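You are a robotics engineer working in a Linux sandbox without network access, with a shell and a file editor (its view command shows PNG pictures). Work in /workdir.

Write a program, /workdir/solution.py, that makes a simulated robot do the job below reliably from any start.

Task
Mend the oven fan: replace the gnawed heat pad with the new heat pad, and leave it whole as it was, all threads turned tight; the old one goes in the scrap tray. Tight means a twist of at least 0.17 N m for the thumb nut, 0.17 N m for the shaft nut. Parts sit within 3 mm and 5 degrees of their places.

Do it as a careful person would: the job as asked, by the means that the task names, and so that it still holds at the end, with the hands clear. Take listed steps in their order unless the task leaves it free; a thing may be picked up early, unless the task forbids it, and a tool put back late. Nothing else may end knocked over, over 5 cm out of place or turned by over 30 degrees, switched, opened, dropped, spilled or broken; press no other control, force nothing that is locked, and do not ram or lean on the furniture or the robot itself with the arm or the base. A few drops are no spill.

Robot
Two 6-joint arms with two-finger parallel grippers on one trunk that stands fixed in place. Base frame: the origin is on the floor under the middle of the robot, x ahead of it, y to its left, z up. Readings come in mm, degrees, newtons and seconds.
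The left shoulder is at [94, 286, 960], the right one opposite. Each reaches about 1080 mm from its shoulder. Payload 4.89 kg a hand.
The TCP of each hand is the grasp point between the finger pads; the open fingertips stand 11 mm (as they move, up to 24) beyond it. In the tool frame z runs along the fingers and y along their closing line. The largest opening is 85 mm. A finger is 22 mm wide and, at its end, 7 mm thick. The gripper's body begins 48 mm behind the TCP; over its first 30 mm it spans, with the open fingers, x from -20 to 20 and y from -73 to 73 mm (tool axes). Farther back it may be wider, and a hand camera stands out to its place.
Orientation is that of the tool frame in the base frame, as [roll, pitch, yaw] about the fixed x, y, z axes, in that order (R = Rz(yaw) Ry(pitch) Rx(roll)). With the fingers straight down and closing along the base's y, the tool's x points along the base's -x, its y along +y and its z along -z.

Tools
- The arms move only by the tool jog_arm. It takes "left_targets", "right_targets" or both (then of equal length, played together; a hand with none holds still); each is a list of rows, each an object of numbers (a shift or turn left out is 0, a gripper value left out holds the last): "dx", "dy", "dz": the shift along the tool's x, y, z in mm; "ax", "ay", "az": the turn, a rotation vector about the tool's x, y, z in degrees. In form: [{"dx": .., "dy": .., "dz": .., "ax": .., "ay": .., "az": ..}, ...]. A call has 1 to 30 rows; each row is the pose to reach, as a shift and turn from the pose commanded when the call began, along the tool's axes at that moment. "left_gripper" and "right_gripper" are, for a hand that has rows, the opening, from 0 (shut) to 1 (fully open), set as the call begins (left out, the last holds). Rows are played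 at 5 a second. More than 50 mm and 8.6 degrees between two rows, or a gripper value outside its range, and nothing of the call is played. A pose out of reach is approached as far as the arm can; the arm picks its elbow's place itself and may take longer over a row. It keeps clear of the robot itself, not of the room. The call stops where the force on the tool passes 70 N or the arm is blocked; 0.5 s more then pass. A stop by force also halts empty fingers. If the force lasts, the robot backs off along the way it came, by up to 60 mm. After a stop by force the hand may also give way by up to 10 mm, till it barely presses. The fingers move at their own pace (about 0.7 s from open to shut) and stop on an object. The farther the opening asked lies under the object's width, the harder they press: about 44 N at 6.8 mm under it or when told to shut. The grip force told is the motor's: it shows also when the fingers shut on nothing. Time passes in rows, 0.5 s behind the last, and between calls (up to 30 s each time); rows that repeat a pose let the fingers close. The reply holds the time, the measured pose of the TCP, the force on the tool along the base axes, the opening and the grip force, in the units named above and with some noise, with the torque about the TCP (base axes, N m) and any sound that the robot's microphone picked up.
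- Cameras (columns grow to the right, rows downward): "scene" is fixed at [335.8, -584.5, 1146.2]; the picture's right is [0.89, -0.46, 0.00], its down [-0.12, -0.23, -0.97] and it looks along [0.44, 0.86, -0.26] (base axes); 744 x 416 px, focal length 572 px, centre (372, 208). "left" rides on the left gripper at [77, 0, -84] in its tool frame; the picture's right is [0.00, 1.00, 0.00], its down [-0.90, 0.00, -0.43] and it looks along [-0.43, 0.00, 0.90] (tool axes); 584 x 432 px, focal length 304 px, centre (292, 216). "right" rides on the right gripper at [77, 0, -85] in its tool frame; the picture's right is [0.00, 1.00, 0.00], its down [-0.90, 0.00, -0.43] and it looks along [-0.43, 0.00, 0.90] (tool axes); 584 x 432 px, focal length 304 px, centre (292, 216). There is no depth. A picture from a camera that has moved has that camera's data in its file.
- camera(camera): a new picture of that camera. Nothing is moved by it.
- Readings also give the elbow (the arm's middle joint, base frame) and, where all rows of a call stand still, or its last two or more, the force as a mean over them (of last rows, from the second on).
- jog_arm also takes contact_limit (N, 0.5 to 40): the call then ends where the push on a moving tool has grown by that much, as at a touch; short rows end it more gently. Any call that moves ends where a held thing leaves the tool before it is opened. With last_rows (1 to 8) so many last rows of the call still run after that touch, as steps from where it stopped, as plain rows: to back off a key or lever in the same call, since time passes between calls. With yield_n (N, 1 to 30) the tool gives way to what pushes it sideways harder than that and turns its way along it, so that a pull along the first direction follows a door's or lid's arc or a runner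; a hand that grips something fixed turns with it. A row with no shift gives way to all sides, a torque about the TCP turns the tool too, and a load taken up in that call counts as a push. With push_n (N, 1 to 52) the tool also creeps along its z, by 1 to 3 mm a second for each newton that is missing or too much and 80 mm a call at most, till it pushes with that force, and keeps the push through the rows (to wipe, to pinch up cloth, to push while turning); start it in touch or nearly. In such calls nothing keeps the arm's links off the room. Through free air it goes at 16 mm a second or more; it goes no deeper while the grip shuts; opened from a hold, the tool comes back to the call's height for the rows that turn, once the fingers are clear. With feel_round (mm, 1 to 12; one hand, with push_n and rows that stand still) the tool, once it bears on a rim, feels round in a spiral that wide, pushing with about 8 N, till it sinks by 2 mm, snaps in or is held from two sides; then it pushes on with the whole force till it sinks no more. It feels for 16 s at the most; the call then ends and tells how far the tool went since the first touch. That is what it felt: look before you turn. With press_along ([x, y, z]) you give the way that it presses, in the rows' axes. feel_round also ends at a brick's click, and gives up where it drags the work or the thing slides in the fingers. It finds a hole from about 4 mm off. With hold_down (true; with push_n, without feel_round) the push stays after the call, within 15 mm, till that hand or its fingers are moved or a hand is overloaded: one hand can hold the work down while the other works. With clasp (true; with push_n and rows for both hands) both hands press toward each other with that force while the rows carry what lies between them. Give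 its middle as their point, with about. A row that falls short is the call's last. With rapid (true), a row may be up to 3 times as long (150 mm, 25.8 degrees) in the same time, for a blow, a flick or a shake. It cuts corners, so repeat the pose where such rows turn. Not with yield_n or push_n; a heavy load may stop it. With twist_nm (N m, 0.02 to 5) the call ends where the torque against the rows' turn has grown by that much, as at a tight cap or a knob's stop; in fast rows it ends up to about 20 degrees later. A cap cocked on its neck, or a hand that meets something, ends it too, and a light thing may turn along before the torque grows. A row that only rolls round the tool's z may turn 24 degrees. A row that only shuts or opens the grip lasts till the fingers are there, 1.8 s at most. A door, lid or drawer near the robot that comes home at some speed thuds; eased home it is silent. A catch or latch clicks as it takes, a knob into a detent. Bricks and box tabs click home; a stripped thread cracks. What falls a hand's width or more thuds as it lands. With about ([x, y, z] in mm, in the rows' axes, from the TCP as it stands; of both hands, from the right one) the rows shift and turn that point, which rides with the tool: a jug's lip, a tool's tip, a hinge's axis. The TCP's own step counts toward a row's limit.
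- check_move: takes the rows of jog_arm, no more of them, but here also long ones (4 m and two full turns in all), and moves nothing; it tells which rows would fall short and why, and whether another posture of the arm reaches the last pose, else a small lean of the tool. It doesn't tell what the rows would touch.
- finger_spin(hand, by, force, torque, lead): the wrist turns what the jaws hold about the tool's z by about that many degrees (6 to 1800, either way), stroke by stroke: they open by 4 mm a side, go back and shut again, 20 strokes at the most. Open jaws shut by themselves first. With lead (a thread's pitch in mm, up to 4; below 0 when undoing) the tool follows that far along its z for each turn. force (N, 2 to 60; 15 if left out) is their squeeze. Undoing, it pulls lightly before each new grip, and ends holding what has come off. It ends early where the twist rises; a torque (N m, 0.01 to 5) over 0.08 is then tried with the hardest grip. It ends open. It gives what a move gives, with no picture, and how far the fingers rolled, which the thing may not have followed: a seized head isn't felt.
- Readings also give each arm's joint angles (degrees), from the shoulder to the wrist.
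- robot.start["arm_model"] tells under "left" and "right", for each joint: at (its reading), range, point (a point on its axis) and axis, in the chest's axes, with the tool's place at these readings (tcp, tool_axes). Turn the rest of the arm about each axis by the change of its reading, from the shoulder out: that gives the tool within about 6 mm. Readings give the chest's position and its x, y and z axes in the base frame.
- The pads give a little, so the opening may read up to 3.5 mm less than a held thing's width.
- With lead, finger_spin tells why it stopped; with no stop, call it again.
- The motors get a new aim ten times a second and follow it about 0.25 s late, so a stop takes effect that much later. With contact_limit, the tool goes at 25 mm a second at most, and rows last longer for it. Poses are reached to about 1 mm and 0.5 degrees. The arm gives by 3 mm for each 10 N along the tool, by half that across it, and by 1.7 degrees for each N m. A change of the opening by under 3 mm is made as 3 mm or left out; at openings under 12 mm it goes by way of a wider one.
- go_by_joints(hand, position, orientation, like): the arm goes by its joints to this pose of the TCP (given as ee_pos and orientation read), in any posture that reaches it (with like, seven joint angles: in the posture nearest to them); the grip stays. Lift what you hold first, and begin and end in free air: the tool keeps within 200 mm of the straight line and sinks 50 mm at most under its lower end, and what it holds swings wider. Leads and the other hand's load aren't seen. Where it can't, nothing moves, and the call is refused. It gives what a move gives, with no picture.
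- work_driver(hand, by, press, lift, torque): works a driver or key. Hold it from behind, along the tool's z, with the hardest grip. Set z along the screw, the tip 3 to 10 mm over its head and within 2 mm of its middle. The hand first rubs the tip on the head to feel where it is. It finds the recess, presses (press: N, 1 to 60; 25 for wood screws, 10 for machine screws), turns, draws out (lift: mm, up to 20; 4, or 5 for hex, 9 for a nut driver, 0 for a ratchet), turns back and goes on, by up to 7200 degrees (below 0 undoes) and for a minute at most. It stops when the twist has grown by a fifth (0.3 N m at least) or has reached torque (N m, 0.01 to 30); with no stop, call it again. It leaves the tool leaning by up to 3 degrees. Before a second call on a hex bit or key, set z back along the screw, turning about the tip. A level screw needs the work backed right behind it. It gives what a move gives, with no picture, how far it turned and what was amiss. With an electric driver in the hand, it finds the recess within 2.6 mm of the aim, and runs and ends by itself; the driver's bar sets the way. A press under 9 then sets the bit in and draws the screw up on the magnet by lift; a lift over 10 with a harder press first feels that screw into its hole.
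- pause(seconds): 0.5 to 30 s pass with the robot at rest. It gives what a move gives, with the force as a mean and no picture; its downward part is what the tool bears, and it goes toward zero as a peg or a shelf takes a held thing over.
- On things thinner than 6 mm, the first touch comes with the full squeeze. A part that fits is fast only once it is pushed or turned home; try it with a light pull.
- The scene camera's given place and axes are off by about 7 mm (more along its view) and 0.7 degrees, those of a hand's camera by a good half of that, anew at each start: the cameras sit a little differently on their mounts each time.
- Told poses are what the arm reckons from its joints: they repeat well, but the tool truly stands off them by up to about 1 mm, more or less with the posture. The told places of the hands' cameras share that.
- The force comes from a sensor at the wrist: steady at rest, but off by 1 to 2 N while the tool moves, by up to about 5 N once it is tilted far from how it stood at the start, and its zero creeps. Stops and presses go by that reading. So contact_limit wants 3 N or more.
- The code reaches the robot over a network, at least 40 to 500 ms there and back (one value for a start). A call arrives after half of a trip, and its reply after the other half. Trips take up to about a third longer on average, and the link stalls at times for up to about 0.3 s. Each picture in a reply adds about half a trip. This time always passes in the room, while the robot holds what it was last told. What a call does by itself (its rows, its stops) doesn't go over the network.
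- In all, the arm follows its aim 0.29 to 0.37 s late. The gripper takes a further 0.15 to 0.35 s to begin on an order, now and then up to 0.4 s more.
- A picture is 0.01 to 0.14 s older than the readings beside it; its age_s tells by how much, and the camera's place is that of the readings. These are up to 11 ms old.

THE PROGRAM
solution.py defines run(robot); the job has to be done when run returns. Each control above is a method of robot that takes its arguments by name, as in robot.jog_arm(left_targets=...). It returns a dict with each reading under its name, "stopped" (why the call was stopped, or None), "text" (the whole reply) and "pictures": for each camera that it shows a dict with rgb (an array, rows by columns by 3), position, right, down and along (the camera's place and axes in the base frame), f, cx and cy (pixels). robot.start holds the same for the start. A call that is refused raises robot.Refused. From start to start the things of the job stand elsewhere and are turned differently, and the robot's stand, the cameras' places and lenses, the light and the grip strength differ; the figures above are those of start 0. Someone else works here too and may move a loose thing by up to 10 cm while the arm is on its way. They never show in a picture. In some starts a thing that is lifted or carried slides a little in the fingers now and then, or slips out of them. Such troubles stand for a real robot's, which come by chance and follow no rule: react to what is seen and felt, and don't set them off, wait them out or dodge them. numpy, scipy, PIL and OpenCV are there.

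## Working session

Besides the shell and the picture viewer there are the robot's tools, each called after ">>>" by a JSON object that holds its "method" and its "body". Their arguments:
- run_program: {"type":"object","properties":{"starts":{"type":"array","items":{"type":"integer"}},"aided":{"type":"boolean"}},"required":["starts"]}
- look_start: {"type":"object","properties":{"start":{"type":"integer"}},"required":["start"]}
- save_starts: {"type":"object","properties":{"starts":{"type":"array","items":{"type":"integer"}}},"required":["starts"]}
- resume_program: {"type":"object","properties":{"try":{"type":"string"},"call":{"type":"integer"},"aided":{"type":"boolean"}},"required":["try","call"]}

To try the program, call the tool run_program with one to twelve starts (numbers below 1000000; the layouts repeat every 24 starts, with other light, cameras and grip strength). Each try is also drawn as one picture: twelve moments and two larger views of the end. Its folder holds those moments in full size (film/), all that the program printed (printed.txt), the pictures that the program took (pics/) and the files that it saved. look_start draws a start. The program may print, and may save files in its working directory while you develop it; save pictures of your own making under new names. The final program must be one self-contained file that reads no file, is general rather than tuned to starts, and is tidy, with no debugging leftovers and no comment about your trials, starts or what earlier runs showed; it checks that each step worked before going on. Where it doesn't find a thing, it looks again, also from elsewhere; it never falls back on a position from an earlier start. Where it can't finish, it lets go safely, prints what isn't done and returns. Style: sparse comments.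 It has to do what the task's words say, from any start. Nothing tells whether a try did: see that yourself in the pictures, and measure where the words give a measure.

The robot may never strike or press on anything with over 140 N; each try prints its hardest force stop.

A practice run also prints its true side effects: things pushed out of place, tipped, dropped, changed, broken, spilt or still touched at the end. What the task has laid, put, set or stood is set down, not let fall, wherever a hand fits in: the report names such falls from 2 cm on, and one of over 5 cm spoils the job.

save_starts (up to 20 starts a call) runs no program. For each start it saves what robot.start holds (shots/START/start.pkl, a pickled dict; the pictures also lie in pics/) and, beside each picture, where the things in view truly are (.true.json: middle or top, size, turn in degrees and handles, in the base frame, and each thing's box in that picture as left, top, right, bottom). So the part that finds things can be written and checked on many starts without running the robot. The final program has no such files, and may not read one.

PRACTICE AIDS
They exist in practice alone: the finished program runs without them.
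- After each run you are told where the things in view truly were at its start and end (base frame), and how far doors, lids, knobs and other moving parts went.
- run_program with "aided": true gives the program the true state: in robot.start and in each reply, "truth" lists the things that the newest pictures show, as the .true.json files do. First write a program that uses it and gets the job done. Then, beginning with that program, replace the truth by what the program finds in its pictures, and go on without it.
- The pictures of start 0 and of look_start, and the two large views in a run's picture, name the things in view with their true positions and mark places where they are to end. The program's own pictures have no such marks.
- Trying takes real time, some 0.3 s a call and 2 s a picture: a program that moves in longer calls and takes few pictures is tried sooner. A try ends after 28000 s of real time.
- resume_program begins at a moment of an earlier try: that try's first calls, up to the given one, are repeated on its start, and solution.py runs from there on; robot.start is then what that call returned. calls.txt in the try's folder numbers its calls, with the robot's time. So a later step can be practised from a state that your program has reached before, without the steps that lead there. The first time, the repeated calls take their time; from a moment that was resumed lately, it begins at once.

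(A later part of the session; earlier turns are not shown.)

```bash
cd /workdir && awk '{n=substr($2,2)+0; if (n>=362 && n<=520) print}' runs/055_start480027/moves.txt | cut -c1-260 | sed -e 's/jog_arm //' -e 's/  */ /g' | head -120
```

```text
 857.2 #362 n=1 [0. 0. 0. 0. 0. 0.] {'right_gripper': 0.1411764705882353} [959.6, -205.8, 767.7] [-178.5, 4.8, -77.0] [0.5, 0.4, 0.7] [-0.09, 0.08, 0.02] 24.8 
 859.7 #364 n=5 [ 0. -0. -20. 0. -0. -0.] {'contact_limit': 15} [958.5, -207.7, 787.1] [-178.5, 4.8, -77.0] [0.4, 0.1, -0.4] [-0.02, 0.05, -0.01] 24.8 
 866.2 #365 n=26 [-132.11 -1.25 -79.23 5.62 1.01 57.22] {} [929.2, -85.9, 877.0] [-177.7, 5.6, -134.4] [0.2, 0.1, 0.5] [-0.04, 0.03, 0.02] 24.8 
 870.3 #367 n=12 [ 2.09 0.58 21.81 -0.07 -0.01 0.02] {'contact_limit': 5} [929.3, -85.7, 859.5] [-178.0, 5.7, -134.3] [0.2, 1.0, 1.8] [-0.03, 0.13, 0.05] 24.8 stopped in row 12 (right hand): the force on the tool changed by as much as was asked; the
 872.4 #368 n=1 [0. 0. 0. 0. 0. 0.] {'right_gripper': 0.3764705882352941} [929.6, -86.8, 859.6] [-178.0, 5.7, -134.3] [0.9, 0.1, 0.9] [-0.05, 0.15, 0.01] 32.3 
 873.6 #369 n=1 [ 0.57 0.68 -1.14 1.25 0.66 -0.4 ] {} [929.1, -86.1, 860.7] [-176.7, 4.8, -133.7] [0.3, 0.0, 0.0] [-0.02, 0.05, 0.01] 32.3 
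 876.8 #370 n=11 [ -0. 0. 0. 0. 0. -116.85] {} [928.9, -85.8, 860.8] [-177.1, -5.2, -17.4] [0.2, 0.1, 1.1] [-0.04, 0.04, 0.02] 32.3 
 878.6 #371 n=1 [0. 0. 0. 0. 0. 0.] {'right_gripper': 0.1411764705882353} [929.5, -85.2, 861.0] [-177.0, -5.2, -17.4] [2.4, 3.6, 0.7] [-0.05, 0.05, 0.0] 24.8 
 879.8 #372 n=1 [0. 0. 1. 0. 0. 0.] {} [929.5, -85.2, 861.0] [-177.0, -5.2, -17.4] [3.0, 4.0, 1.6] [-0.07, 0.05, 0.0] 24.8 
 883.8 #373 n=11 [ 0. 0. 0.68 0. 0. 246. ] {'twist_nm': 0.1} [929.8, -85.2, 859.0] [174.4, -0.6, 96.9] [7.6, 5.0, 0.8] [-0.09, 0.32, 0.04] 24.1 
 886.2 #374 n=1 [0. 0. 0. 0. 0. 0.] {'right_gripper': 0.3764705882352941} [929.8, -85.2, 858.9] [174.5, -0.6, 96.8] [0.7, 0.1, 0.6] [-0.04, 0.11, 0.01] 32.3 
 890.4 #375 n=16 [ 0.16 0.74 -0.92 0. 0. -246. ] {} [929.6, -85.6, 859.5] [-177.0, -5.1, -17.2] [0.8, -0.3, 0.5] [0.01, 0.11, 0.03] 32.3 
 892.0 #376 n=1 [0. 0. 0. 0. 0. 0.] {'right_gripper': 0.1411764705882353} [930.1, -85.6, 860.0] [-176.9, -5.1, -17.3] [2.1, 1.8, 0.4] [0.02, 0.01, 0.01] 25.1 
 893.2 #377 n=1 [0. 0. 1. 0. 0. 0.] {} [930.1, -85.6, 860.0] [-176.9, -5.2, -17.3] [4.6, 2.3, 2.0] [-0.01, 0.03, 0.0] 25.1 
 897.0 #378 n=11 [ 0. 0. 0.68 0. 0. 246. ] {'twist_nm': 0.1} [929.4, -84.7, 857.8] [176.9, 4.5, 153.8] [1.4, 0.7, 1.1] [0.1, 0.08, 0.02] 25.1 stopped in row 10 (right hand): the torque grew by the amount asked; the commanded pose is 
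 898.6 #379 n=1 [0. 0. 0. 0. 0. 0.] {'right_gripper': 0.3764705882352941} [929.8, -82.6, 857.2] [177.4, 4.5, 155.0] [19.5, 11.5, 0.1] [-0.25, 0.56, 0.33] 29.7 
 902.4 #380 n=14 [ -0.16 -0.7 -1.42 0. 0. -188.99] {} [928.6, -86.6, 859.7] [-177.6, -5.4, -16.5] [0.4, 0.1, 0.8] [-0.02, 0.06, 0.02] 31.7 
 903.6 #381 n=1 [-0. -0. 0. 0.64 0.27 0.15] {} [928.4, -86.3, 859.5] [-176.9, -5.4, -16.6] [0.7, -0.2, 0.6] [0.02, 0.08, 0.01] 31.7 
 905.1 #382 n=1 [0. 0. 0. 0. 0. 0.] {'right_gripper': 0.1411764705882353} [928.9, -85.2, 859.7] [-176.8, -5.4, -16.5] [2.6, 2.5, 0.7] [0.01, 0.09, 0.04] 25.1 
 906.7 #383 n=3 [0. 0. 0. 0. 0. 8.] {} [928.9, -84.9, 859.7] [-176.6, -5.0, -24.8] [3.4, 4.2, 1.0] [-0.29, 0.23, 0.04] 25.1 
 908.3 #384 n=3 [0. 0. 0. 0. 0. 8.] {} [929.0, -84.8, 859.8] [-176.1, -4.4, -32.7] [3.5, 3.6, 0.8] [-0.13, 0.24, 0.07] 25.1 
 909.9 #385 n=3 [0. 0. 0. 0. 0. 7.33] {} [929.0, -84.7, 859.8] [-175.7, -3.8, -39.9] [5.1, 4.9, 0.4] [-0.15, 0.28, 0.04] 25.1 
 911.5 #386 n=3 [0. 0. 0. 0. 0. 8.] {} [929.0, -84.7, 859.8] [-174.8, -3.1, -48.1] [5.5, 5.2, 0.8] [-0.06, 0.13, 0.05] 25.1 
 913.1 #387 n=3 [0. 0. 0. 0. 0. 8.] {} [929.0, -84.8, 859.8] [-174.3, -2.0, -56.2] [6.8, 5.0, 0.8] [-0.03, 0.27, 0.08] 25.1 
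 914.7 #388 n=3 [0. 0. 0. 0. 0. 7.] {} [929.1, -84.7, 859.8] [-174.0, -1.4, -62.8] [6.9, 5.1, 0.7] [-0.03, 0.38, 0.05] 25.1 
 916.3 #389 n=3 [0. 0. 0. 0. 0. 8.] {} [929.3, -85.9, 859.8] [-173.8, -0.5, -71.0] [8.2, 2.6, 0.4] [0.03, 0.27, 0.06] 24.1 
 917.9 #390 n=3 [0. 0. 0. 0. 0. 7.67] {} [929.3, -85.9, 859.8] [-173.9, 0.2, -78.6] [4.6, 1.5, 0.6] [-0.03, 0.34, 0.04] 24.1 
 919.5 #391 n=3 [0. 0. 0. 0. 0. 8.] {} [929.2, -85.9, 859.8] [-173.9, 0.8, -86.7] [4.1, 1.5, 0.6] [0.03, 0.31, 0.04] 24.1 
 921.0 #392 n=3 [0. 0. 0. 0. 0. 8.] {} [929.1, -85.9, 859.8] [-174.1, 1.9, -94.5] [2.2, 0.8, 1.0] [-0.01, 0.22, 0.04] 23.8 
 922.6 #393 n=3 [0. 0. 0. 0. 0. 8.] {} [929.0, -85.9, 859.8] [-174.4, 2.6, -102.4] [3.5, 0.9, 0.6] [0.02, 0.18, 0.05] 23.8 
 924.2 #394 n=3 [0. 0. 0. 0. 0. 8.] {} [928.9, -85.8, 859.8] [-174.8, 3.3, -110.5] [2.1, 0.4, 1.0] [0.04, 0.11, 0.05] 23.8 
 925.7 #395 n=3 [0. 0. 0. 0. 0. 8.] {} [928.8, -85.8, 859.8] [-175.2, 4.0, -118.3] [3.1, 0.9, 1.3] [0.01, 0.2, 0.06] 23.8 
 927.5 #396 n=3 [0. 0. 0. 0. 0. 7.67] {} [928.8, -85.7, 859.8] [-175.8, 4.6, -126.1] [2.0, 0.3, 0.9] [0.0, 0.13, 0.03] 23.8 
 929.0 #397 n=3 [0. 0. 0. 0. 0. 8.] {} [929.0, -85.6, 859.9] [-176.5, 5.2, -134.0] [3.7, 0.3, 0.6] [0.1, 0.3, 0.05] 23.8 
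 930.6 #398 n=3 [0. 0. 0. 0. 0. 8.] {} [928.9, -85.6, 859.8] [-177.3, 5.9, -142.2] [0.8, -0.3, 0.9] [0.01, 0.11, 0.04] 23.1 
 932.2 #399 n=3 [0. 0. 0. 0. 0. 8.] {} [928.9, -85.5, 859.7] [-178.0, 5.9, -150.1] [0.7, -0.3, 0.5] [0.0, 0.14, 0.04] 23.1 
 933.8 #400 n=1 [0. 0. 0. 0. 0. 0.] {'right_gripper': 0.3764705882352941} [928.9, -85.5, 859.7] [-178.1, 5.9, -150.1] [1.0, -0.4, 0.7] [0.03, 0.15, 0.01] 32.3 
 937.0 #401 n=11 [ 0. 0. 0. 0. 0. -133.67] {} [928.1, -85.5, 859.8] [-176.9, -5.8, -16.8] [0.7, -0.1, 0.9] [-0.01, 0.09, 0.03] 32.3 
 938.6 #402 n=1 [0. 0. 0. 0. 0. 0.] {'right_gripper': 0.1411764705882353} [928.2, -85.0, 860.1] [-176.9, -5.8, -16.8] [2.4, 1.9, 1.1] [0.01, 0.07, 0.07] 23.8 
 939.8 #403 n=1 [0. 0. 1. 0. 0. 0.] {} [928.3, -85.0, 860.1] [-177.0, -5.8, -16.8] [0.0, 2.3, 3.1] [0.0, 0.08, 0.07] 23.8 
 943.1 #404 n=11 [ 0. 0. 0.68 0. 0. 246. ] {'twist_nm': 0.1} [929.4, -85.3, 858.0] [174.0, -0.3, 97.6] [9.2, 4.3, 1.1] [-0.02, 0.27, 0.06] 24.1 
 945.5 #405 n=1 [0. 0. 0. 0. 0. 0.] {'right_gripper': 0.3764705882352941} [929.4, -85.3, 858.0] [174.1, -0.3, 97.4] [0.5, -0.7, 0.7] [0.07, 0.06, 0.03] 32.7 
 949.7 #406 n=16 [ 0.03 0.01 -1. 0. 0. -246. ] {} [928.0, -85.4, 858.7] [-177.0, -5.4, -16.9] [0.4, -0.7, 0.7] [0.08, 0.09, 0.05] 32.7 
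 951.5 #407 n=1 [0. 0. 0. 0. 0. 0.] {'right_gripper': 0.1411764705882353} [929.0, -85.2, 859.0] [-176.9, -5.5, -16.9] [0.4, -0.9, 1.4] [0.06, 0.03, 0.06] 25.1 
 952.6 #408 n=1 [0. 0. 1. 0. 0. 0.] {} [928.9, -85.2, 859.0] [-177.0, -5.5, -16.8] [0.1, -0.8, 2.8] [0.02, -0.02, 0.07] 25.1 
 955.6 #409 n=11 [ 0. 0. 0.68 0. 0. 246. ] {'twist_nm': 0.1} [930.9, -86.0, 858.0] [176.6, 5.2, 151.4] [1.2, 1.3, 0.3] [0.02, 0.17, 0.02] 23.8 stopped in row 11 (right hand): the torque grew by the amount asked; the commanded pose is
 957.2 #410 n=1 [0. 0. 0. 0. 0. 0.] {'right_gripper': 0.3764705882352941} [932.0, -86.9, 859.0] [176.5, 5.5, 153.2] [7.5, 2.8, 2.2] [-0.17, 0.29, 0.16] 31.7 
 960.9 #411 n=14 [ 1.82 -0.27 0. 0. 0. -191.35] {} [929.3, -86.1, 857.4] [-177.5, -6.1, -15.9] [0.6, -0.4, 1.4] [0.04, 0.1, 0.03] 32.3 
 962.2 #412 n=1 [ 0. 0. 0. 0.69 -0.57 0.17] {} [929.5, -85.9, 857.9] [-176.7, -5.3, -16.0] [0.9, -0.5, 1.0] [0.04, 0.12, 0.03] 32.3 
 964.0 #413 n=1 [0. 0. 0. 0. 0. 0.] {'right_gripper': 0.1411764705882353} [929.7, -85.6, 858.0] [-176.9, -5.3, -16.0] [2.3, 1.9, 1.2] [-0.05, 0.16, 0.01] 24.8 
 965.5 #414 n=3 [0. 0. 0. 0. 0. 8.] {} [929.4, -85.4, 858.1] [-176.6, -5.2, -23.9] [3.0, 2.4, 1.2] [-0.36, 0.15, 0.06] 23.8 
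 967.1 #415 n=3 [0. 0. 0. 0. 0. 8.] {} [929.4, -85.3, 858.0] [-176.2, -4.7, -31.8] [4.5, 2.9, 0.6] [-0.37, 0.21, 0.03] 23.8 
 968.7 #416 n=3 [0. 0. 0. 0. 0. 8.] {} [929.5, -85.3, 858.0] [-175.6, -3.7, -39.7] [4.5, 3.7, 0.7] [-0.25, 0.24, 0.07] 23.8 
 970.2 #417 n=3 [0. 0. 0. 0. 0. 8.] {} [929.4, -85.3, 857.9] [-175.0, -3.2, -47.6] [5.2, 4.1, 0.5] [-0.21, 0.27, 0.06] 23.8 
 971.8 #418 n=3 [0. 0. 0. 0. 0. 8.] {} [929.5, -85.3, 857.9] [-174.7, -2.2, -55.9] [5.5, 4.7, 0.7] [-0.26, 0.29, 0.05] 23.8 
 973.4 #419 n=3 [0. 0. 0. 0. 0. 8.] {} [929.4, -85.3, 857.9] [-174.3, -1.5, -63.7] [6.5, 4.6, 0.5] [-0.2, 0.44, 0.04] 24.1 
 975.0 #420 n=3 [0. 0. 0. 0. 0. 8.] {} [929.5, -85.3, 857.9] [-174.3, -0.6, -71.8] [8.5, 3.1, 0.4] [-0.16, 0.47, 0.03] 24.1 
 976.6 #421 n=3 [0. 0. 0. 0. 0. 8.] {} [929.5, -85.4, 857.9] [-174.3, 0.3, -79.8] [6.8, 2.6, 0.4] [-0.04, 0.3, 0.03] 24.1 
 978.1 #422 n=3 [0. 0. 0. 0. 0. 8.] {} [929.5, -85.4, 857.9] [-174.4, 1.2, -87.7] [7.6, 2.9, 0.8] [-0.11, 0.44, 0.03] 24.1 
 979.7 #423 n=3 [0. 0. 0. 0. 0. 8.] {} [929.5, -85.5, 857.9] [-174.6, 2.2, -95.6] [4.8, 3.8, 0.8] [0.02, 0.33, 0.04] 23.8 
 981.3 #424 n=3 [0. 0. 0. 0. 0. 8.] {} [929.5, -85.5, 857.9] [-174.8, 2.9, -103.5] [5.1, 2.1, 0.8] [-0.03, 0.31, 0.05] 23.8 
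 982.9 #425 n=3 [0. 0. 0. 0. 0. 8.] {} [929.5, -85.5, 857.9] [-175.3, 3.6, -111.6] [5.0, 1.9, 0.4] [0.03, 0.31, 0.04] 23.8 
 984.5 #426 n=3 [0. 0. 0. 0. 0. 8.] {} [929.5, -85.5, 857.9] [-175.8, 4.4, -119.6] [4.1, 0.8, 0.9] [0.08, 0.34, 0.05] 23.8 
 986.0 #427 n=3 [0. 0. 0. 0. 0. 8.] {} [929.4, -85.6, 857.8] [-176.4, 5.1, -127.4] [2.9, 0.2, 1.1] [0.07, 0.23, 0.03] 23.8 
 987.6 #428 n=3 [0. 0. 0. 0. 0. 8.] {} [929.5, -85.5, 857.9] [-177.1, 5.2, -135.6] [2.3, 0.2, 0.7] [0.04, 0.17, 0.04] 23.8 
 989.2 #429 n=3 [0. 0. 0. 0. 0. 8.] {} [929.4, -85.5, 857.8] [-177.6, 5.8, -143.5] [1.6, 0.1, 1.3] [-0.01, 0.18, 0.04] 23.1 
 990.8 #430 n=3 [0. 0. 0. 0. 0. 8.] {} [929.4, -85.4, 857.8] [-178.2, 5.9, -151.6] [0.2, -0.1, 0.3] [-0.06, 0.05, 0.03] 23.1 
 992.6 #431 n=1 [0. 0. 0. 0. 0. 0.] {'right_gripper': 0.3764705882352941} [929.5, -85.5, 857.8] [-178.7, 5.8, -151.6] [0.7, 0.0, 0.0] [-0.01, 0.07, 0.01] 32.3 
 995.8 #432 n=11 [ 0. -0. 0. 0. 0. -136.] {} [929.5, -86.1, 858.5] [-176.8, -5.4, -16.0] [1.1, -0.1, 0.8] [0.0, 0.15, 0.02] 32.3 
 997.4 #433 n=1 [0. 0. 0. 0. 0. 0.] {'right_gripper': 0.1411764705882353} [929.8, -85.3, 858.3] [-176.8, -5.4, -16.0] [1.8, 0.8, 0.9] [0.02, 0.16, 0.02] 23.8 
 998.6 #434 n=1 [0. 0. 1. 0. 0. 0.] {} [929.8, -85.3, 858.3] [-176.9, -5.4, -16.0] [2.4, 0.3, 2.7] [0.01, 0.19, 0.0] 23.8 
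 1000.3 #435 n=11 [ 0. 0. 0.68 0. 0. 246. ] {'twist_nm': 0.1} [929.8, -85.3, 858.3] [-174.8, -1.8, -58.8] [4.5, 1.7, 1.6] [-0.02, 0.22, 0.0] 23.8 stopped in row 3 (right hand): the torque grew by the amount asked; the commanded pose i
 1002.3 #436 n=1 [0. 0. 0. 0. 0. 0.] {'right_gripper': 0.3764705882352941} [928.4, -83.5, 858.5] [-175.1, -2.0, -58.5] [2.6, 5.2, 1.7] [-0.17, 0.25, -0.13] 32.0 
 1004.7 #437 n=7 [ -0.3 0.66 0.98 0. 0. -41.51] {} [928.8, -85.3, 857.8] [-177.4, -5.2, -17.0] [0.7, -0.4, 0.8] [0.03, 0.11, 0.05] 32.3 
 1006.5 #438 n=1 [0. 0. 0. 0. 0. 0.] {'right_gripper': 0.1411764705882353} [929.1, -84.8, 857.6] [-177.4, -5.2, -17.0] [1.8, 1.6, 1.3] [-0.01, 0.14, 0.04] 23.1 
 1008.1 #439 n=3 [0. 0. 0. 0. 0. 8.] {} [929.0, -84.8, 857.6] [-177.1, -4.6, -24.7] [6.4, 5.7, 1.2] [-0.21, 0.16, 0.07] 23.1 
 1009.7 #440 n=3 [0. 0. 0. 0. 0. 8.] {} [929.0, -84.7, 857.5] [-176.3, -4.2, -32.8] [7.2, 6.5, 0.5] [-0.29, 0.18, 0.07] 23.8 
 1011.3 #441 n=3 [0. 0. 0. 0. 0. 8.] {} [929.0, -84.6, 857.5] [-175.7, -3.6, -40.6] [7.6, 6.6, 0.1] [-0.27, 0.23, 0.05] 23.8 
 1012.9 #442 n=3 [0. 0. 0. 0. 0. 8.] {} [929.1, -84.6, 857.4] [-175.3, -3.0, -48.7] [8.0, 6.4, 1.4] [-0.24, 0.22, 0.06] 23.8 
 1014.6 #443 n=3 [0. 0. 0. 0. 0. 8.] {} [929.2, -84.5, 857.4] [-174.8, -2.2, -56.8] [7.3, 6.5, 1.3] [-0.22, 0.19, 0.06] 23.8 
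 1016.2 #444 n=3 [0. 0. 0. 0. 0. 8.] {} [929.2, -84.5, 857.4] [-174.5, -1.5, -64.9] [8.3, 5.9, 1.0] [-0.17, 0.34, 0.08] 23.8 
 1017.8 #445 n=3 [0. 0. 0. 0. 0. 8.] {} [929.3, -84.4, 857.4] [-174.4, -0.8, -72.7] [8.6, 6.4, 1.4] [-0.14, 0.37, 0.07] 24.1 
 1019.4 #446 n=3 [0. 0. 0. 0. 0. 8.] {} [929.5, -84.5, 857.4] [-174.4, 0.4, -80.8] [9.1, 6.1, 0.4] [-0.11, 0.33, 0.06] 24.1 
 1021.0 #447 n=3 [0. 0. 0. 0. 0. 8.] {} [929.5, -84.5, 857.4] [-174.5, 1.2, -88.9] [8.1, 6.0, 1.3] [-0.07, 0.33, 0.04] 24.1 
 1022.6 #448 n=3 [0. 0. 0. 0. 0. 8.] {} [929.6, -84.7, 857.4] [-174.9, 1.8, -96.6] [6.1, 5.0, 1.5] [0.04, 0.22, 0.06] 23.8 
 1024.2 #449 n=3 [0. 0. 0. 0. 0. 8.] {} [929.6, -84.8, 857.4] [-175.0, 2.7, -104.5] [7.7, 3.1, 1.7] [0.07, 0.26, 0.06] 23.8 
 1025.8 #450 n=3 [0. 0. 0. 0. 0. 8.] {} [929.7, -84.9, 857.4] [-175.4, 3.5, -113.0] [7.5, 3.4, 0.7] [0.01, 0.33, 0.04] 23.8 
 1027.4 #451 n=3 [0. 0. 0. 0. 0. 8.] {} [929.8, -84.9, 857.3] [-175.9, 3.9, -120.8] [6.4, 2.8, 1.1] [0.08, 0.25, 0.06] 23.8 
 1029.0 #452 n=3 [0. 0. 0. 0. 0. 8.] {} [929.8, -85.0, 857.3] [-176.5, 4.5, -128.8] [5.9, 2.4, 1.0] [0.1, 0.17, 0.05] 23.8 
 1030.6 #453 n=3 [0. 0. 0. 0. 0. 8.] {} [929.8, -85.1, 857.2] [-177.1, 4.9, -136.9] [5.6, 2.7, 0.5] [0.06, 0.11, 0.04] 23.1 
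 1032.2 #454 n=3 [0. 0. 0. 0. 0. 8.] {} [929.8, -85.1, 857.2] [-177.7, 5.3, -144.9] [5.7, 2.7, 0.6] [0.06, 0.17, 0.05] 23.1 
 1033.8 #455 n=3 [0. 0. 0. 0. 0. 8.] {} [929.8, -85.1, 857.1] [-178.2, 5.5, -152.8] [4.4, 2.5, 1.3] [0.01, 0.06, 0.05] 23.1 
 1035.7 #456 n=1 [0. 0. 0. 0. 0. 0.] {'right_gripper': 0.3764705882352941} [929.8, -85.0, 857.0] [-178.2, 5.4, -152.8] [0.8, -0.4, 0.8] [0.03, 0.13, 0.02] 32.3 
 1038.9 #457 n=11 [ -0. 0. -0. 0. 0. -136.] {} [928.6, -86.1, 857.6] [-177.2, -5.0, -17.1] [1.0, -0.2, 1.1] [0.0, 0.15, 0.04] 32.3 
 1040.5 #458 n=1 [0. 0. 0. 0. 0. 0.] {'right_gripper': 0.1411764705882353} [928.8, -85.2, 858.0] [-177.1, -5.0, -17.1] [2.4, 2.9, 1.3] [-0.02, 0.11, 0.01] 23.1 
 1041.7 #459 n=1 [0. 0. 1. 0. 0. 0.] {} [928.8, -85.2, 858.0] [-177.2, -5.1, -17.1] [0.7, 0.4, 3.3] [-0.01, 0.08, 0.02] 23.1 
 1046.8 #460 n=11 [ 0. 0. 0.68 0. 0. 246. ] {'twist_nm': 0.1} [929.7, -85.3, 856.2] [175.3, 2.4, 122.6] [4.5, 1.3, 2.2] [-0.03, 0.22, 0.01] 23.8 stopped in row 11 (right hand): the torque grew by the amount asked; the commanded pose i
 1048.4 #461 n=1 [0. 0. 0. 0. 0. 0.] {'right_gripper': 0.3764705882352941} [927.1, -82.8, 857.1] [176.0, 2.7, 123.7] [2.9, 8.3, 3.9] [-0.3, 0.27, -0.22] 32.0 
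 1052.3 #462 n=15 [ 0.18 -0.39 -1.1 0. 0. -220.23] {} [928.6, -85.0, 857.6] [-178.1, -5.0, -16.4] [0.8, -0.2, 0.4] [0.01, 0.11, 0.03] 32.3 
 1053.6 #463 n=1 [-0. 0. 0. 0.95 0.33 0.18] {} [928.3, -85.1, 857.2] [-177.0, -5.3, -16.5] [0.9, -0.3, 0.5] [0.02, 0.14, 0.03] 32.3 
 1055.4 #464 n=1 [0. 0. 0. 0. 0. 0.] {'right_gripper': 0.1411764705882353} [928.5, -84.8, 857.8] [-176.9, -5.3, -16.5] [2.2, 1.6, 0.9] [0.03, 0.15, 0.02] 23.1 
 1056.9 #465 n=3 [0. 0. 0. 0. 0. 8.] {} [928.7, -84.5, 857.8] [-176.7, -4.7, -24.1] [2.0, 4.3, 0.3] [-0.27, 0.08, 0.06] 23.1 
 1058.5 #466 n=3 [0. 0. 0. 0. 0. 8.] {} [928.7, -84.7, 857.9] [-176.2, -4.2, -32.3] [3.5, 4.7, 0.5] [-0.26, 0.19, 0.06] 23.8 
 1060.1 #467 n=3 [0. 0. 0. 0. 0. 8.] {} [928.8, -84.6, 857.9] [-175.6, -3.6, -40.3] [3.9, 4.6, 0.6] [-0.27, 0.25, 0.06] 23.8 
 1061.7 #468 n=3 [0. 0. 0. 0. 0. 8.] {} [928.9, -84.5, 857.9] [-175.2, -3.0, -48.3] [3.9, 4.8, 0.7] [-0.19, 0.26, 0.06] 23.8 
 1063.3 #469 n=3 [0. 0. 0. 0. 0. 8.] {} [929.0, -84.6, 857.9] [-174.7, -2.1, -56.1] [7.9, 6.1, 0.6] [-0.16, 0.23, 0.06] 23.8 
 1064.9 #470 n=3 [0. 0. 0. 0. 0. 8.] {} [929.0, -84.5, 857.9] [-174.3, -1.4, -64.3] [8.4, 6.2, 0.1] [-0.08, 0.26, 0.07] 23.8 
 1066.4 #471 n=3 [0. 0. 0. 0. 0. 8.] {} [929.1, -84.5, 857.9] [-174.1, -0.4, -72.3] [5.4, 4.9, 0.5] [0.03, 0.2, 0.06] 23.8 
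 1068.1 #472 n=3 [0. 0. 0. 0. 0. 8.] {} [929.2, -84.5, 857.9] [-174.0, 0.3, -80.1] [5.1, 4.9, 0.4] [0.0, 0.13, 0.07] 23.8 
 1069.7 #473 n=3 [0. 0. 0. 0. 0. 8.] {} [929.3, -84.7, 858.0] [-174.2, 1.4, -88.0] [7.7, 4.8, 0.5] [0.05, 0.38, 0.06] 23.8 
 1071.3 #474 n=3 [0. 0. 0. 0. 0. 8.] {} [929.5, -84.7, 858.0] [-174.6, 2.2, -96.0] [4.8, 4.5, 0.7] [0.07, 0.12, 0.06] 23.8 
 1072.9 #475 n=3 [0. 0. 0. 0. 0. 8.] {} [929.4, -84.8, 858.0] [-174.6, 3.0, -104.2] [6.7, 3.1, 0.8] [0.03, 0.2, 0.07] 23.8 
 1074.5 #476 n=3 [0. 0. 0. 0. 0. 8.] {} [929.6, -84.8, 858.0] [-175.1, 3.6, -112.2] [5.5, 2.5, 0.5] [0.07, 0.12, 0.06] 23.8 
 1076.1 #477 n=3 [0. 0. 0. 0. 0. 8.] {} [929.6, -84.8, 858.0] [-175.6, 4.1, -120.0] [5.9, 3.1, 0.8] [0.03, 0.17, 0.04] 23.8 
 1077.7 #478 n=3 [0. 0. 0. 0. 0. 8.] {} [929.7, -84.9, 858.0] [-176.3, 4.8, -128.1] [5.1, 2.5, 0.5] [0.09, 0.1, 0.05] 23.8 
 1079.2 #479 n=3 [0. 0. 0. 0. 0. 8.] {} [929.7, -84.9, 858.0] [-176.8, 5.2, -136.1] [4.5, 2.4, 0.8] [0.07, 0.08, 0.05] 23.1 
 1080.8 #480 n=3 [0. 0. 0. 0. 0. 8.] {} [929.8, -85.1, 858.1] [-177.8, 5.6, -144.1] [4.9, 2.5, 0.5] [0.09, 0.1, 0.03] 23.1 
 1082.4 #481 n=3 [0. 0. 0. 0. 0. 8.] {} [929.7, -85.1, 858.0] [-178.3, 6.0, -152.0] [3.4, 2.0, 0.2] [0.0, -0.03, 0.06] 23.1 
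 1084.0 #482 n=1 [0. 0. 0. 0. 0. 0.] {'right_gripper': 0.3764705882352941} [928.9, -85.5, 858.1] [-178.4, 6.0, -152.0] [1.1, -0.8, 0.6] [0.11, 0.15, 0.04] 32.3 
 1087.2 #483 n=11 [ -0. -0. -0. 0. 0. -136.] {} [929.0, -85.3, 857.8] [-177.2, -5.2, -16.3] [1.0, -0.2, 0.8] [0.02, 0.14, 0.03] 32.3 
```

```bash
cd /workdir && sed -n 255,365p src/e_job.py; grep -n "grip\b\|felt" src/b_parts.py src/d_scene.py | head -20
```

```text
    def release(self):
        part, self.held = self.held, None
        pose = self.load_at(self.arm.tool)
        part.pose = frame(*pose[:3, 3], yaw_of(pose))
        self.arm.grip(self.grasp.opening)

    def check_grip(self):
        part = self.held
        if part and (self.arm.width < self.grasp.width - 6 or 'left the tool' in self.arm.stopped):
            self.release()
            raise Slipped(f'the {part.name} slipped out of the fingers')

    def check_hold(self):
        """See whether the part has slid in the fingers, and where it is now."""
        self.check_grip()
        view, shape = self.arm.look(), self.held.shape
        believed = self.load_at(view.tool)
        if self.held.is_nut:
            slid, slack, least = [raised(believed, -z) for z in range(-4, 11)], (0, 0, 3, 0, 0, 0), 3.5
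        else:
            pivot = view.tool @ frame(z=fingertip(view.width) - 8)
            slid = [pivot @ frame(x, 0, z, pitch=pitch) @ inverse(pivot) @ believed
                    for x, z, pitch in product((0, -3, 3, -6, 6), (0, -3, 3, 6), range(-24, 25, 4))]
            slack, least = (8, 8, 8, 8, 8, 8), 1.5
        fits = [fit([view], shape, start, slack, 4)[:2] for start in (believed, best_of([view], shape, slid, 2.5))]
        pose, support = max(fits, key=lambda result: result[1])
        points = shape.edges(apply(inverse(pose), view.camera[:3, 3]))[0]
        moved = norm(view.project(apply(pose, points)) - view.project(apply(believed, points)), axis=1).mean()
        if support > 0.3 and moved > least:
            self.grasp.tool = inverse(pose) @ view.tool
        return moved > least

    # Picking up

    def choose_grasp(self, part, bound_for, failed):
        arm = self.arm

        def reaching(grasp):
            """The tool's pose, leaned as far as is needed here and where the part is bound for."""
            tool, about = grasp.tool, fingertip(grasp.width) - 6
            if bound_for is not None and lean_of(tool) < 20:
                tool = inverse(bound_for) @ arm.within_reach(bound_for @ tool, 30, about)
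            return arm.within_reach(part.pose @ tool, 20, about)

        def trouble(grasp):
            if bound_for is not None and lean_of(grasp.tool) < 20:
                if abs(arm.swing(bound_for @ grasp.tool)) > MAX_SWING - 10:
                    return np.inf
            tool = reaching(grasp)
            lean = norm(step_between(part.pose @ grasp.tool, tool)[3:])
            return self.strain(tool, grasp, part) + lean + 20 * likeness(tool, failed)

        leans = [lean_of(part.pose @ grasp.tool) for _, grasp in part.grasps]
        grasp = cheapest([(cost + lean / 6, grasp) for (cost, grasp), lean in zip(part.grasps, leans)
                          if lean < MAX_LEAN], trouble, 160)
        return grasp and replace(grasp, tool=inverse(part.pose) @ reaching(grasp))

    def approach(self, part, grasp):
        """Bring the open fingers round the part, looking on the way. Returns whether all was as expected."""
        play = 2.5 if grasp.lined_up is None else 6
        for distance, tolerance in ((APPROACH, 25), (24, 5), (0, 5)):
            expected = part.pose
            goal = self.arm.within_reach(backed(expected @ grasp.tool, distance))
            if distance == APPROACH:
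                self.travel(goal, grasp.opening)
            elif self.arm.feel_to(goal, 4, 12 * (distance == 0), -goal[:3, 2]) > play:
                return False
            if not self.scene.may_be_there(self.look(), part):
                return False
            if abs(step_between(expected, part.pose)).max() > tolerance:
                return False
        return True

    def grab(self, part, grasp):
        """Shut the fingers and draw the part out. Returns whether it came along."""
        arm, start = self.arm, self.arm.aim
        arm.grip(grasp.width - 12)
        if not -4 < arm.width - grasp.width < 2.2:
            return False
        on_pin, tucked_in = self.scene.is_on_pin(part), part.is_nut and self.scene.is_overhung(part)
        pose = fit([arm.look()], part.shape, part.pose, part.slack, 8)[0]
        self.take(part, pose, grasp.width)
        if on_pin:
            free = arm.rise(max(5, self.scene.bench + part.guide + 3 - pose[2, 3]), 5, contact_limit=15)
        else:
            free = arm.back_off(APPROACH if tucked_in else 20, 5, contact_limit=15)
        self.check_grip()
        if not free:
            arm.feel_to(start, 15, 3)
            self.release()
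        return free

    def pry_up(self, part, grasp):
        """Pinch the impeller's rim. As the hand rises, the disc swings into line with the fingers."""
        arm = self.arm
        arm.grip(0)
        if arm.rise(80, 3, contact_limit=20) and arm.width < 4:
            self.take(part, arm.tool @ inverse(grasp.lined_up), grasp.width)
        return self.held is part

    def drag_clear(self, part, tried):
        """Press on a part that lies too close to something and slide it to more room. Returns whether it tried."""
        arm, scene, shut = self.arm, self.scene, Grasp(None, 0, 0)
        outline = apply(part.pose, part.shape.rim + part.shape.middle)
        tool = cheapest([(cost, arm.within_reach(tool, 40, fingertip(0))) for cost, tool in part.presses()],
                        lambda tool: self.strain(tool, shut, part) + 20 * likeness(tool, tried), 160)

        def dragged(way):
            return arm.within_reach(shifted(tool, way), 40, fingertip(0))

        def room(way):
src/b_parts.py:125:    grip: float = 0.0       # height of the fingertips over its underside
src/b_parts.py:130:    felt: tuple = (0, 0)    # how far its pin is felt to stand from where it is seen
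src/b_parts.py:161:            pinch = pointing_down(x, 0, self.grip + 5 + higher, lean=lean) @ frame(z=depth)
```

```bash
cd /workdir && ls runs/052_start480027 runs/051_start480027 2>/dev/null; f=$(ls runs/05[12]_start480027/calls.txt); sed -n '355,402p' $f | cut -c1-330; cat src/x_torque.py; sed -n 115,202p src/b_parts.py
```

```text
runs/052_start480027:
calls.txt
film
film.png
pics
printed.txt
solution.py
355 842.4 s jog_arm
356 842.8 s camera
357 846.7 s jog_arm
358 847.0 s camera
359 850.7 s jog_arm
360 851.1 s camera
361 854.5 s jog_arm
362 854.7 s camera
363 856.7 s jog_arm
364 857.0 s camera
365 859.0 s jog_arm
366 865.7 s jog_arm
367 866.0 s camera
368 869.3 s jog_arm
369 870.9 s jog_arm
370 872.1 s jog_arm
371 875.3 s jog_arm
372 876.9 s jog_arm
373 878.1 s jog_arm
374 882.9 s jog_arm
375 885.4 s jog_arm
376 889.5 s jog_arm
377 891.1 s jog_arm
378 892.3 s jog_arm
379 896.3 s jog_arm
380 898.7 s jog_arm
381 902.9 s jog_arm
382 904.7 s jog_arm
383 905.9 s jog_arm
384 910.3 s jog_arm
385 912.8 s jog_arm
386 917.0 s jog_arm
387 918.6 s jog_arm
388 919.8 s jog_arm
389 923.6 s jog_arm
390 925.9 s jog_arm
391 929.6 s jog_arm
392 930.8 s jog_arm
393 932.6 s jog_arm
394 934.2 s jog_arm
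395 936.6 s jog_arm
396 938.1 s jog_arm
397 938.4 s camera
398 944.9 s jog_arm
399 945.2 s camera
400 949.2 s jog_arm
401 949.5 s camera
402 952.9 s jog_arm

def _probe(self, nut):
    arm = self.arm
    tool = self.turning_pose(nut, 0, self.stroke_ends(nut)[0] + 20)
    self.travel(backed(tool, 26), nut.width + 10)
    arm.feel_to(tool, 5, 8, -tool[:3, 2])
    idle = arm.moment
    self.grip_nut(nut)
    seen = []
    for _ in range(22):
        arm.jog([(0, 0, 0, 0, 0, -1.5)] * 3)
        seen.append(round(arm.moment - idle, 2))
    print(nut.name, nut.offset, 'undoing twist:', seen)
    self.loosen_grip(nut)
    arm.back_off(35)
def _steps(self):
    _steps1(self)
    nuts = [self.scene.shaft_nut]
    return [('look', self.look)] + [('probe', partial(_probe, self, nut)) for nut in nuts]
_steps1 = Job.steps
Job.steps = _steps
FREE = (30, 30, 30, 30, 30, 30)


@dataclass(eq=False)
class Part:
    name: str
    shape: Shape
    colour: str
    period: float           # its symmetry about the upright; 0 if it is round
    width: float = 0.0      # where it is gripped
    grip: float = 0.0       # height of the fingertips over its underside
    offset: float = 0.0     # its seat along the bracket,
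    level: float = 0.0      # and over the bench
    pose: np.ndarray = None
    fitted: bool = True
    felt: tuple = (0, 0)    # how far its pin is felt to stand from where it is seen

    @property
    def is_nut(self):
        return self.period == 0

    @property
    def is_slab(self):
        return self.period == 180

    @property
    def slack(self):
        return ROUND if self.is_nut else FLAT

    @property
    def guide(self):
        """Height of the pin that it goes over."""
        return STUD_TOP if self.offset else SHAFT_TOP

    @property
    def room(self):
        """Discs (x, radius) that it needs on the bench, fingers included."""
        return {0: [(0, 40)], 45: [(0, 78)], 180: [(-48, 48), (0, 58), (48, 48)]}[self.period]

    def pinches(self):
        """Where the fingertips can close on it, as (cost, tool pose without their length, width)."""
        offsets = {PAD: (0, -22, 22, -44, 44), PLATE: (0, -20, 20), IMPELLER: (0,)}.get(self.shape, (0, -4, 4, -8, 8))
        leans = range(-30, 31, 15) if self.shape is IMPELLER else range(-165, 166, 15)
        _, low, high = self.shape.prisms[0]
        flank = np.linspace(low * UP, high * UP, 30)
        for x, lean, higher, depth in product(offsets, leans, (0, 4, -4), (5, 1.5)):
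            pinch = pointing_down(x, 0, self.grip + 5 + higher, lean=lean) @ frame(z=depth)
            cost = 8 * any((x, lean, higher, depth - 5)) + abs(x) / 10 + abs(higher) / 3 + (5 - depth) / 2
            across, _, along = apply(inverse(pinch), flank).T
            covered = (high - low) * np.mean((abs(across) < 10) & (along < -1))
            if not self.is_nut or covered > 2.5:
                yield cost + self.is_nut * (4 * max(0, 5 - covered) + abs(x)), pinch, self.width
        if self.is_slab:
            thickness = self.shape.corners[:, 2].max()
            for x, lean, roll in product(offsets, (0, -20, 20, -40, 40), (-90, 90)):
                edge = frame(x, 0, thickness / 2, roll=roll) @ frame(z=6 - self.width / 2, pitch=lean)
                yield 8 + abs(x) / 10 + abs(lean) / 10, edge @ frame(z=8), thickness

    def presses(self):
        """Where the shut fingertips can bear on it, as (cost, tool pose). Leaning, they reach past its middle."""
        spread = ([0], (0, -4, 4), range(-60, 61, 10)) if self.is_nut else ((0, -30, 30), [0], [0])
        for along, aside, lean, yaw in product(*spread, range(0, 360, 15)):
            x, y, z = apply(self.pose, self.shape.middle + (along, 0, 0))
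            top = apply(self.pose, self.shape.corners)[:, 2].max() if self.is_nut else z
            edge = frame(x, y, top, yaw) @ frame(aside, -5 * np.sign(lean), pitch=180, roll=lean)
            yield abs(along) / 8 + abs(aside) / 2 + abs(lean) / 6, edge @ frame(0, -7 * np.sign(lean), -fingertip(0))

    @cached_property
    def grasps(self):
        """(Cost, grasp) pairs. Those from which it can't be stood upright cost more."""
        grasps = []
        for cost, pinch, width in self.pinches():
            tool = backed(pinch, fingertip(width))
            stood = attitude(self.shape, tool, width)
            if stood is not None and apply(inverse(tool), self.shape.corners)[:, 2].min() > -32:
                cost += 0.6 * tilt_of(stood) + lean_of(stood @ tool) / 10
                for yaw in np.arange(0, 360, self.period or 15) + 22.5 * (self.shape is IMPELLER):
                    grasps += [(cost + extra, Grasp(frame(yaw=yaw) @ tool, width, width + play))
                               for extra, play in ((0, 20 if self.is_slab else 15), (4, 9))]
        return grasps + (list(rim_grasps()) if self.shape is IMPELLER else [])


def rim_grasps():
    """Grasps for an overturned impeller: one finger slants in under its rim, between two blades."""
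    for yaw, skew, side in product(np.arange(22.5, 360, 45), (0, 18, 36), (0, 180)):
        rim = frame(yaw=yaw) @ frame(63.6, 0, 0.6, pitch=-90)
        tip = frame(0, 0, 13 - fingertip(1), 90 + side)
        yield 40 + skew / 3, Grasp(rim @ frame(pitch=skew) @ frame(x=-skew / 4) @ tip, 1, 22, rim @ tip)
```

```bash
cd /workdir && awk '{n=substr($2,2)+0; if (n>=483 && n<=522) print}' runs/055_start480027/moves.txt | cut -c1-460 | sed -e 's/jog_arm //' -e 's/  */ /g' | head -60; grep -n "class Scene" -A45 src/d_scene.py
```

```text
 1087.2 #483 n=11 [ -0. -0. -0. 0. 0. -136.] {} [929.0, -85.3, 857.8] [-177.2, -5.2, -16.3] [1.0, -0.2, 0.8] [0.02, 0.14, 0.03] 32.3 
 1088.8 #484 n=1 [0. 0. 0. 0. 0. 0.] {'right_gripper': 0.1411764705882353} [929.0, -85.1, 857.9] [-177.2, -5.2, -16.3] [1.1, 0.3, 0.5] [0.06, 0.1, 0.02] 23.1 
 1089.9 #485 n=1 [0. 0. 1. 0. 0. 0.] {} [929.0, -85.1, 857.9] [-177.2, -5.2, -16.4] [1.2, 0.1, 2.6] [0.05, 0.1, 0.02] 23.1 
 1093.6 #486 n=11 [ 0. 0. 0.68 0. 0. 246. ] {'twist_nm': 0.1} [930.7, -85.8, 855.6] [176.8, 4.1, 150.1] [10.7, 7.2, 0.9] [0.18, 0.06, -0.01] 23.8 stopped in row 11 (right hand): the torque grew by the amount asked; the commanded pose is now the measured one
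 1096.0 #487 n=1 [0. 0. 0. 0. 0. 0.] {'right_gripper': 0.3764705882352941} [930.2, -82.5, 857.0] [177.4, 4.1, 151.5] [15.4, 12.3, 1.3] [-0.29, 0.53, 0.08] 30.0 
 1099.8 #488 n=14 [ 1.41 -0.29 -1.78 0. 0. -192.61] {} [929.2, -86.9, 859.3] [-177.3, -4.5, -16.5] [0.5, -0.4, 0.6] [0.03, 0.08, 0.02] 32.3 
 1101.0 #489 n=1 [-0. 0. 0. 0.77 0.5 0.07] {} [929.0, -87.1, 859.3] [-176.6, -5.1, -16.6] [0.8, -0.1, 0.4] [0.0, 0.12, 0.02] 32.3 
 1102.6 #490 n=1 [0. 0. 0. 0. 0. 0.] {'right_gripper': 0.1411764705882353} [929.4, -85.6, 860.0] [-176.4, -5.2, -16.5] [2.2, 3.0, 1.0] [0.05, 0.09, 0.02] 24.8 
 1104.1 #491 n=3 [0. 0. 0. 0. 0. 8.] {} [929.1, -85.4, 860.0] [-175.9, -4.6, -24.3] [-1.7, 1.3, 1.9] [0.01, 0.18, 0.06] 23.8 
 1105.7 #492 n=3 [0. 0. 0. 0. 0. 8.] {} [929.0, -85.3, 859.9] [-175.4, -4.2, -32.1] [1.6, 2.0, 2.6] [-0.08, 0.27, 0.06] 23.8 
 1107.3 #493 n=3 [0. 0. 0. 0. 0. 8.] {} [929.1, -85.3, 859.9] [-174.8, -3.3, -40.2] [1.9, 2.6, 2.6] [-0.14, 0.27, 0.06] 23.8 
 1108.9 #494 n=3 [0. 0. 0. 0. 0. 8.] {} [929.1, -85.2, 859.9] [-174.5, -2.7, -48.3] [2.3, 2.9, 0.4] [-0.12, 0.28, 0.05] 23.8 
 1110.5 #495 n=3 [0. 0. 0. 0. 0. 8.] {} [929.2, -85.2, 859.9] [-174.1, -1.8, -56.1] [1.5, 3.0, 1.1] [-0.12, 0.19, 0.06] 23.8 
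 1112.0 #496 n=3 [0. 0. 0. 0. 0. 8.] {} [929.2, -85.3, 859.9] [-173.8, -0.7, -64.3] [0.7, 2.6, 2.4] [-0.01, 0.24, 0.01] 23.8 
 1113.7 #497 n=3 [0. 0. 0. 0. 0. 8.] {} [929.3, -85.2, 859.9] [-173.9, 0.0, -72.2] [3.5, 4.0, 2.1] [0.0, 0.11, 0.05] 23.8 
 1115.3 #498 n=3 [0. 0. 0. 0. 0. 8.] {} [929.3, -85.3, 859.9] [-173.9, 1.1, -80.0] [3.6, 4.1, 2.1] [0.07, 0.16, 0.06] 23.8 
 1116.9 #499 n=3 [0. 0. 0. 0. 0. 8.] {} [929.4, -85.2, 859.9] [-174.1, 1.7, -88.2] [4.3, 4.3, 0.5] [0.03, 0.18, 0.05] 23.8 
 1118.5 #500 n=3 [0. 0. 0. 0. 0. 8.] {} [929.4, -85.4, 859.9] [-174.3, 2.8, -96.2] [3.8, 3.9, 0.3] [0.1, 0.13, 0.06] 23.8 
 1120.1 #501 n=3 [0. 0. 0. 0. 0. 8.] {} [929.5, -85.3, 859.9] [-174.7, 3.4, -104.0] [3.6, 3.5, 0.0] [0.16, 0.09, 0.07] 23.1 
 1121.7 #502 n=3 [0. 0. 0. 0. 0. 7.67] {} [929.5, -85.3, 859.9] [-175.2, 4.0, -111.8] [3.1, 3.5, 0.8] [0.08, 0.13, 0.05] 23.1 
 1123.2 #503 n=3 [0. 0. 0. 0. 0. 8.] {} [929.6, -85.4, 859.8] [-176.0, 4.7, -119.7] [2.2, 3.4, 1.0] [0.07, 0.11, 0.08] 23.1 
 1124.8 #504 n=3 [0. 0. 0. 0. 0. 7.33] {} [929.6, -85.4, 859.8] [-176.5, 5.2, -127.0] [3.0, 3.6, 0.5] [0.07, 0.07, 0.06] 23.1 
 1126.5 #505 n=3 [0. 0. 0. 0. 0. 8.] {} [929.5, -85.5, 859.7] [-177.2, 5.7, -135.0] [3.2, 3.9, 0.8] [0.01, 0.06, 0.04] 23.1 
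 1128.1 #506 n=3 [0. 0. 0. 0. 0. 8.] {} [929.5, -85.5, 859.7] [-177.9, 6.1, -143.0] [2.4, 3.5, 0.9] [0.02, 0.0, 0.08] 23.1 
 1129.7 #507 n=3 [0. 0. 0. 0. 0. 7.33] {} [929.5, -85.6, 859.5] [-178.8, 6.3, -150.4] [2.9, 3.7, 0.4] [-0.01, 0.02, 0.06] 23.1 
 1131.6 #508 n=1 [0. 0. 0. 0. 0. 0.] {'right_gripper': 0.3764705882352941} [929.5, -85.5, 859.5] [-178.8, 6.3, -150.4] [0.8, -0.5, 0.3] [0.04, 0.1, 0.03] 32.0 
 1134.9 #509 n=11 [ 0. 0. 0. 0. 0. -134.33] {} [929.0, -85.9, 859.4] [-176.4, -5.2, -16.6] [0.8, -0.2, 1.1] [0.01, 0.12, 0.03] 32.0 
 1136.7 #510 n=1 [0. 0. 0. 0. 0. 0.] {'right_gripper': 0.1411764705882353} [929.1, -85.7, 859.7] [-176.4, -5.2, -16.6] [1.3, 1.0, 1.1] [0.0, 0.09, 0.05] 23.8 
 1137.9 #511 n=1 [0. 0. 1. 0. 0. 0.] {} [929.1, -85.7, 859.7] [-176.4, -5.2, -16.5] [3.6, 4.1, 2.3] [-0.02, 0.11, 0.06] 23.1 
 1142.3 #512 n=23 [ 0. 0. 0.68 0. 0. 246. ] {'twist_nm': 0.1} [928.8, -85.3, 858.0] [177.3, 5.7, 169.1] [1.5, 0.5, 1.6] [0.17, 0.12, -0.14] 23.1 stopped in row 19 (right hand): the torque grew by the amount asked; the commanded pose is now the measured one
 1143.9 #513 n=1 [0. 0. 0. 0. 0. 0.] {'right_gripper': 0.3764705882352941} [928.7, -85.3, 857.7] [177.4, 5.7, 170.0] [0.7, -0.7, 0.6] [0.09, 0.1, 0.03] 32.3 
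 1147.5 #514 n=13 [ -0.31 -0.03 0.78 0. 0. -173.52] {} [929.0, -84.9, 857.5] [-176.7, -5.2, -16.5] [0.8, -0.7, 0.9] [0.07, 0.12, 0.03] 32.3 
 1149.1 #515 n=1 [0. 0. 0. 0. 0. 0.] {'right_gripper': 0.1411764705882353} [929.7, -85.4, 857.6] [-176.8, -5.2, -16.4] [1.6, 0.6, 2.2] [0.0, 0.13, 0.11] 24.1 
 1150.7 #516 n=3 [0. 0. 0. 0. 0. 6.67] {} [929.6, -85.3, 857.6] [-176.6, -4.9, -22.6] [2.6, 0.8, 0.6] [-0.11, 0.08, 0.3] 24.1 
 1152.3 #517 n=3 [0. 0. 0. 0. 0. 3.] {} [929.6, -85.4, 857.7] [-176.3, -4.7, -25.8] [12.0, 3.2, 0.9] [0.19, -0.17, 0.28] 24.1 
 1153.9 #518 n=3 [0. 0. 0. 0. 0. 3.] {} [929.7, -85.4, 858.0] [-176.1, -4.5, -28.6] [9.6, 3.1, 0.8] [0.06, -0.18, 0.38] 24.1 
 1155.5 #519 n=1 [0. 0. 0. 0. 0. 0.] {'right_gripper': 0.3764705882352941} [929.5, -82.6, 859.2] [-176.1, -4.6, -29.0] [14.8, 11.0, 2.4] [-0.28, 0.49, 0.15] 30.0 
 1157.1 #520 n=3 [ 0. 0. -35. 0. 0. 0.] {} [925.3, -86.4, 892.2] [-175.7, -4.7, -29.3] [0.9, -0.6, 0.7] [0.07, 0.12, 0.03] 32.0 
 1164.0 #522 n=24 [173.13 375.87 32.37 -7.47 4.78 157.51] {'right_gripper': 0.4823529411764706} [897.9, -497.9, 845.6] [-179.9, 0.0, 173.1] [1.0, -0.1, 0.1] [0.01, 0.15, 0.02] 40.9 
5:class Scene:
6-    def __init__(self):
7-        self.fan = None
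8-        self.blades = 0.0
9-        self.bare = np.zeros(PLAN_SIZE[::-1], bool)
10-        self.top = self.bare.copy()
11-        self.inland = self.outline = None
12-        self.shaft_nut = Part('shaft nut', SHAFT_NUT, 'black', 0, 24, 5, 0, 128)
13-        self.impeller = Part('impeller', IMPELLER, 'light', 45, 26, 6, 0, 110)
14-        self.thumb_nuts = [Part('thumb nut', THUMB_NUT, 'brass', 0, 24, 3, x, 86) for x in (-STUD, STUD)]
15-        self.plate = Part('clamp plate', PLATE, 'grey', 180, 56, 4.5, 0, 83)
16-        self.old_pad = Part('gnawed pad', PAD, 'brown', 180, 54, 3, 0, 70)
17-        self.new_pad = Part('new pad', PAD, 'white', 180, 54, 3, 0, 70, fitted=False)
18-        self.tray = Part('scrap tray', TRAY, 'red', 180, 118, fitted=False)
19-        self.parts = [self.shaft_nut, self.impeller, *self.thumb_nuts, self.plate, self.old_pad,
20-                      self.new_pad, self.tray]
21-
22-    @property
23-    def bench(self):
24-        return self.fan[2, 3]
25-
26-    @property
27-    def front(self):
28-        return -self.fan[:3, 1] * np.sign(self.fan[:3, 1] @ self.fan[:3, 3])
29-
30-    def seat(self, part):
31-        yaw = self.blades if part is self.impeller else 0
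32-        return self.fan @ frame(part.offset, 0, part.level, yaw)
33-
34-    def set_fan(self, fan, rotor):
35-        self.fan, self.blades = fan, wrap(yaw_of(rotor) - yaw_of(fan))
36-        for part in self.parts:
37-            if part.fitted:
38-                part.pose = self.seat(part)
39-
40-    def is_on_pin(self, part):
41-        return part.pose[2, 3] > self.bench + 50 and apart(part.pose, self.seat(part)) < 6
42-
43-    def is_in_tray(self, points):
44-        return self.tray.pose is not None and (abs(apply(inverse(self.tray.pose), points)[..., :2]) < (90, 60)).all()
45-
46-    def is_overhung(self, part):
47-        column = np.vstack([apply(raised(part.pose, by), part.shape.corners) for by in range(30, 131, 10)])
48-        return self.gaps(dots(column), part).min() < 6
49-
50-    def floor_at(self, part, pose):
```

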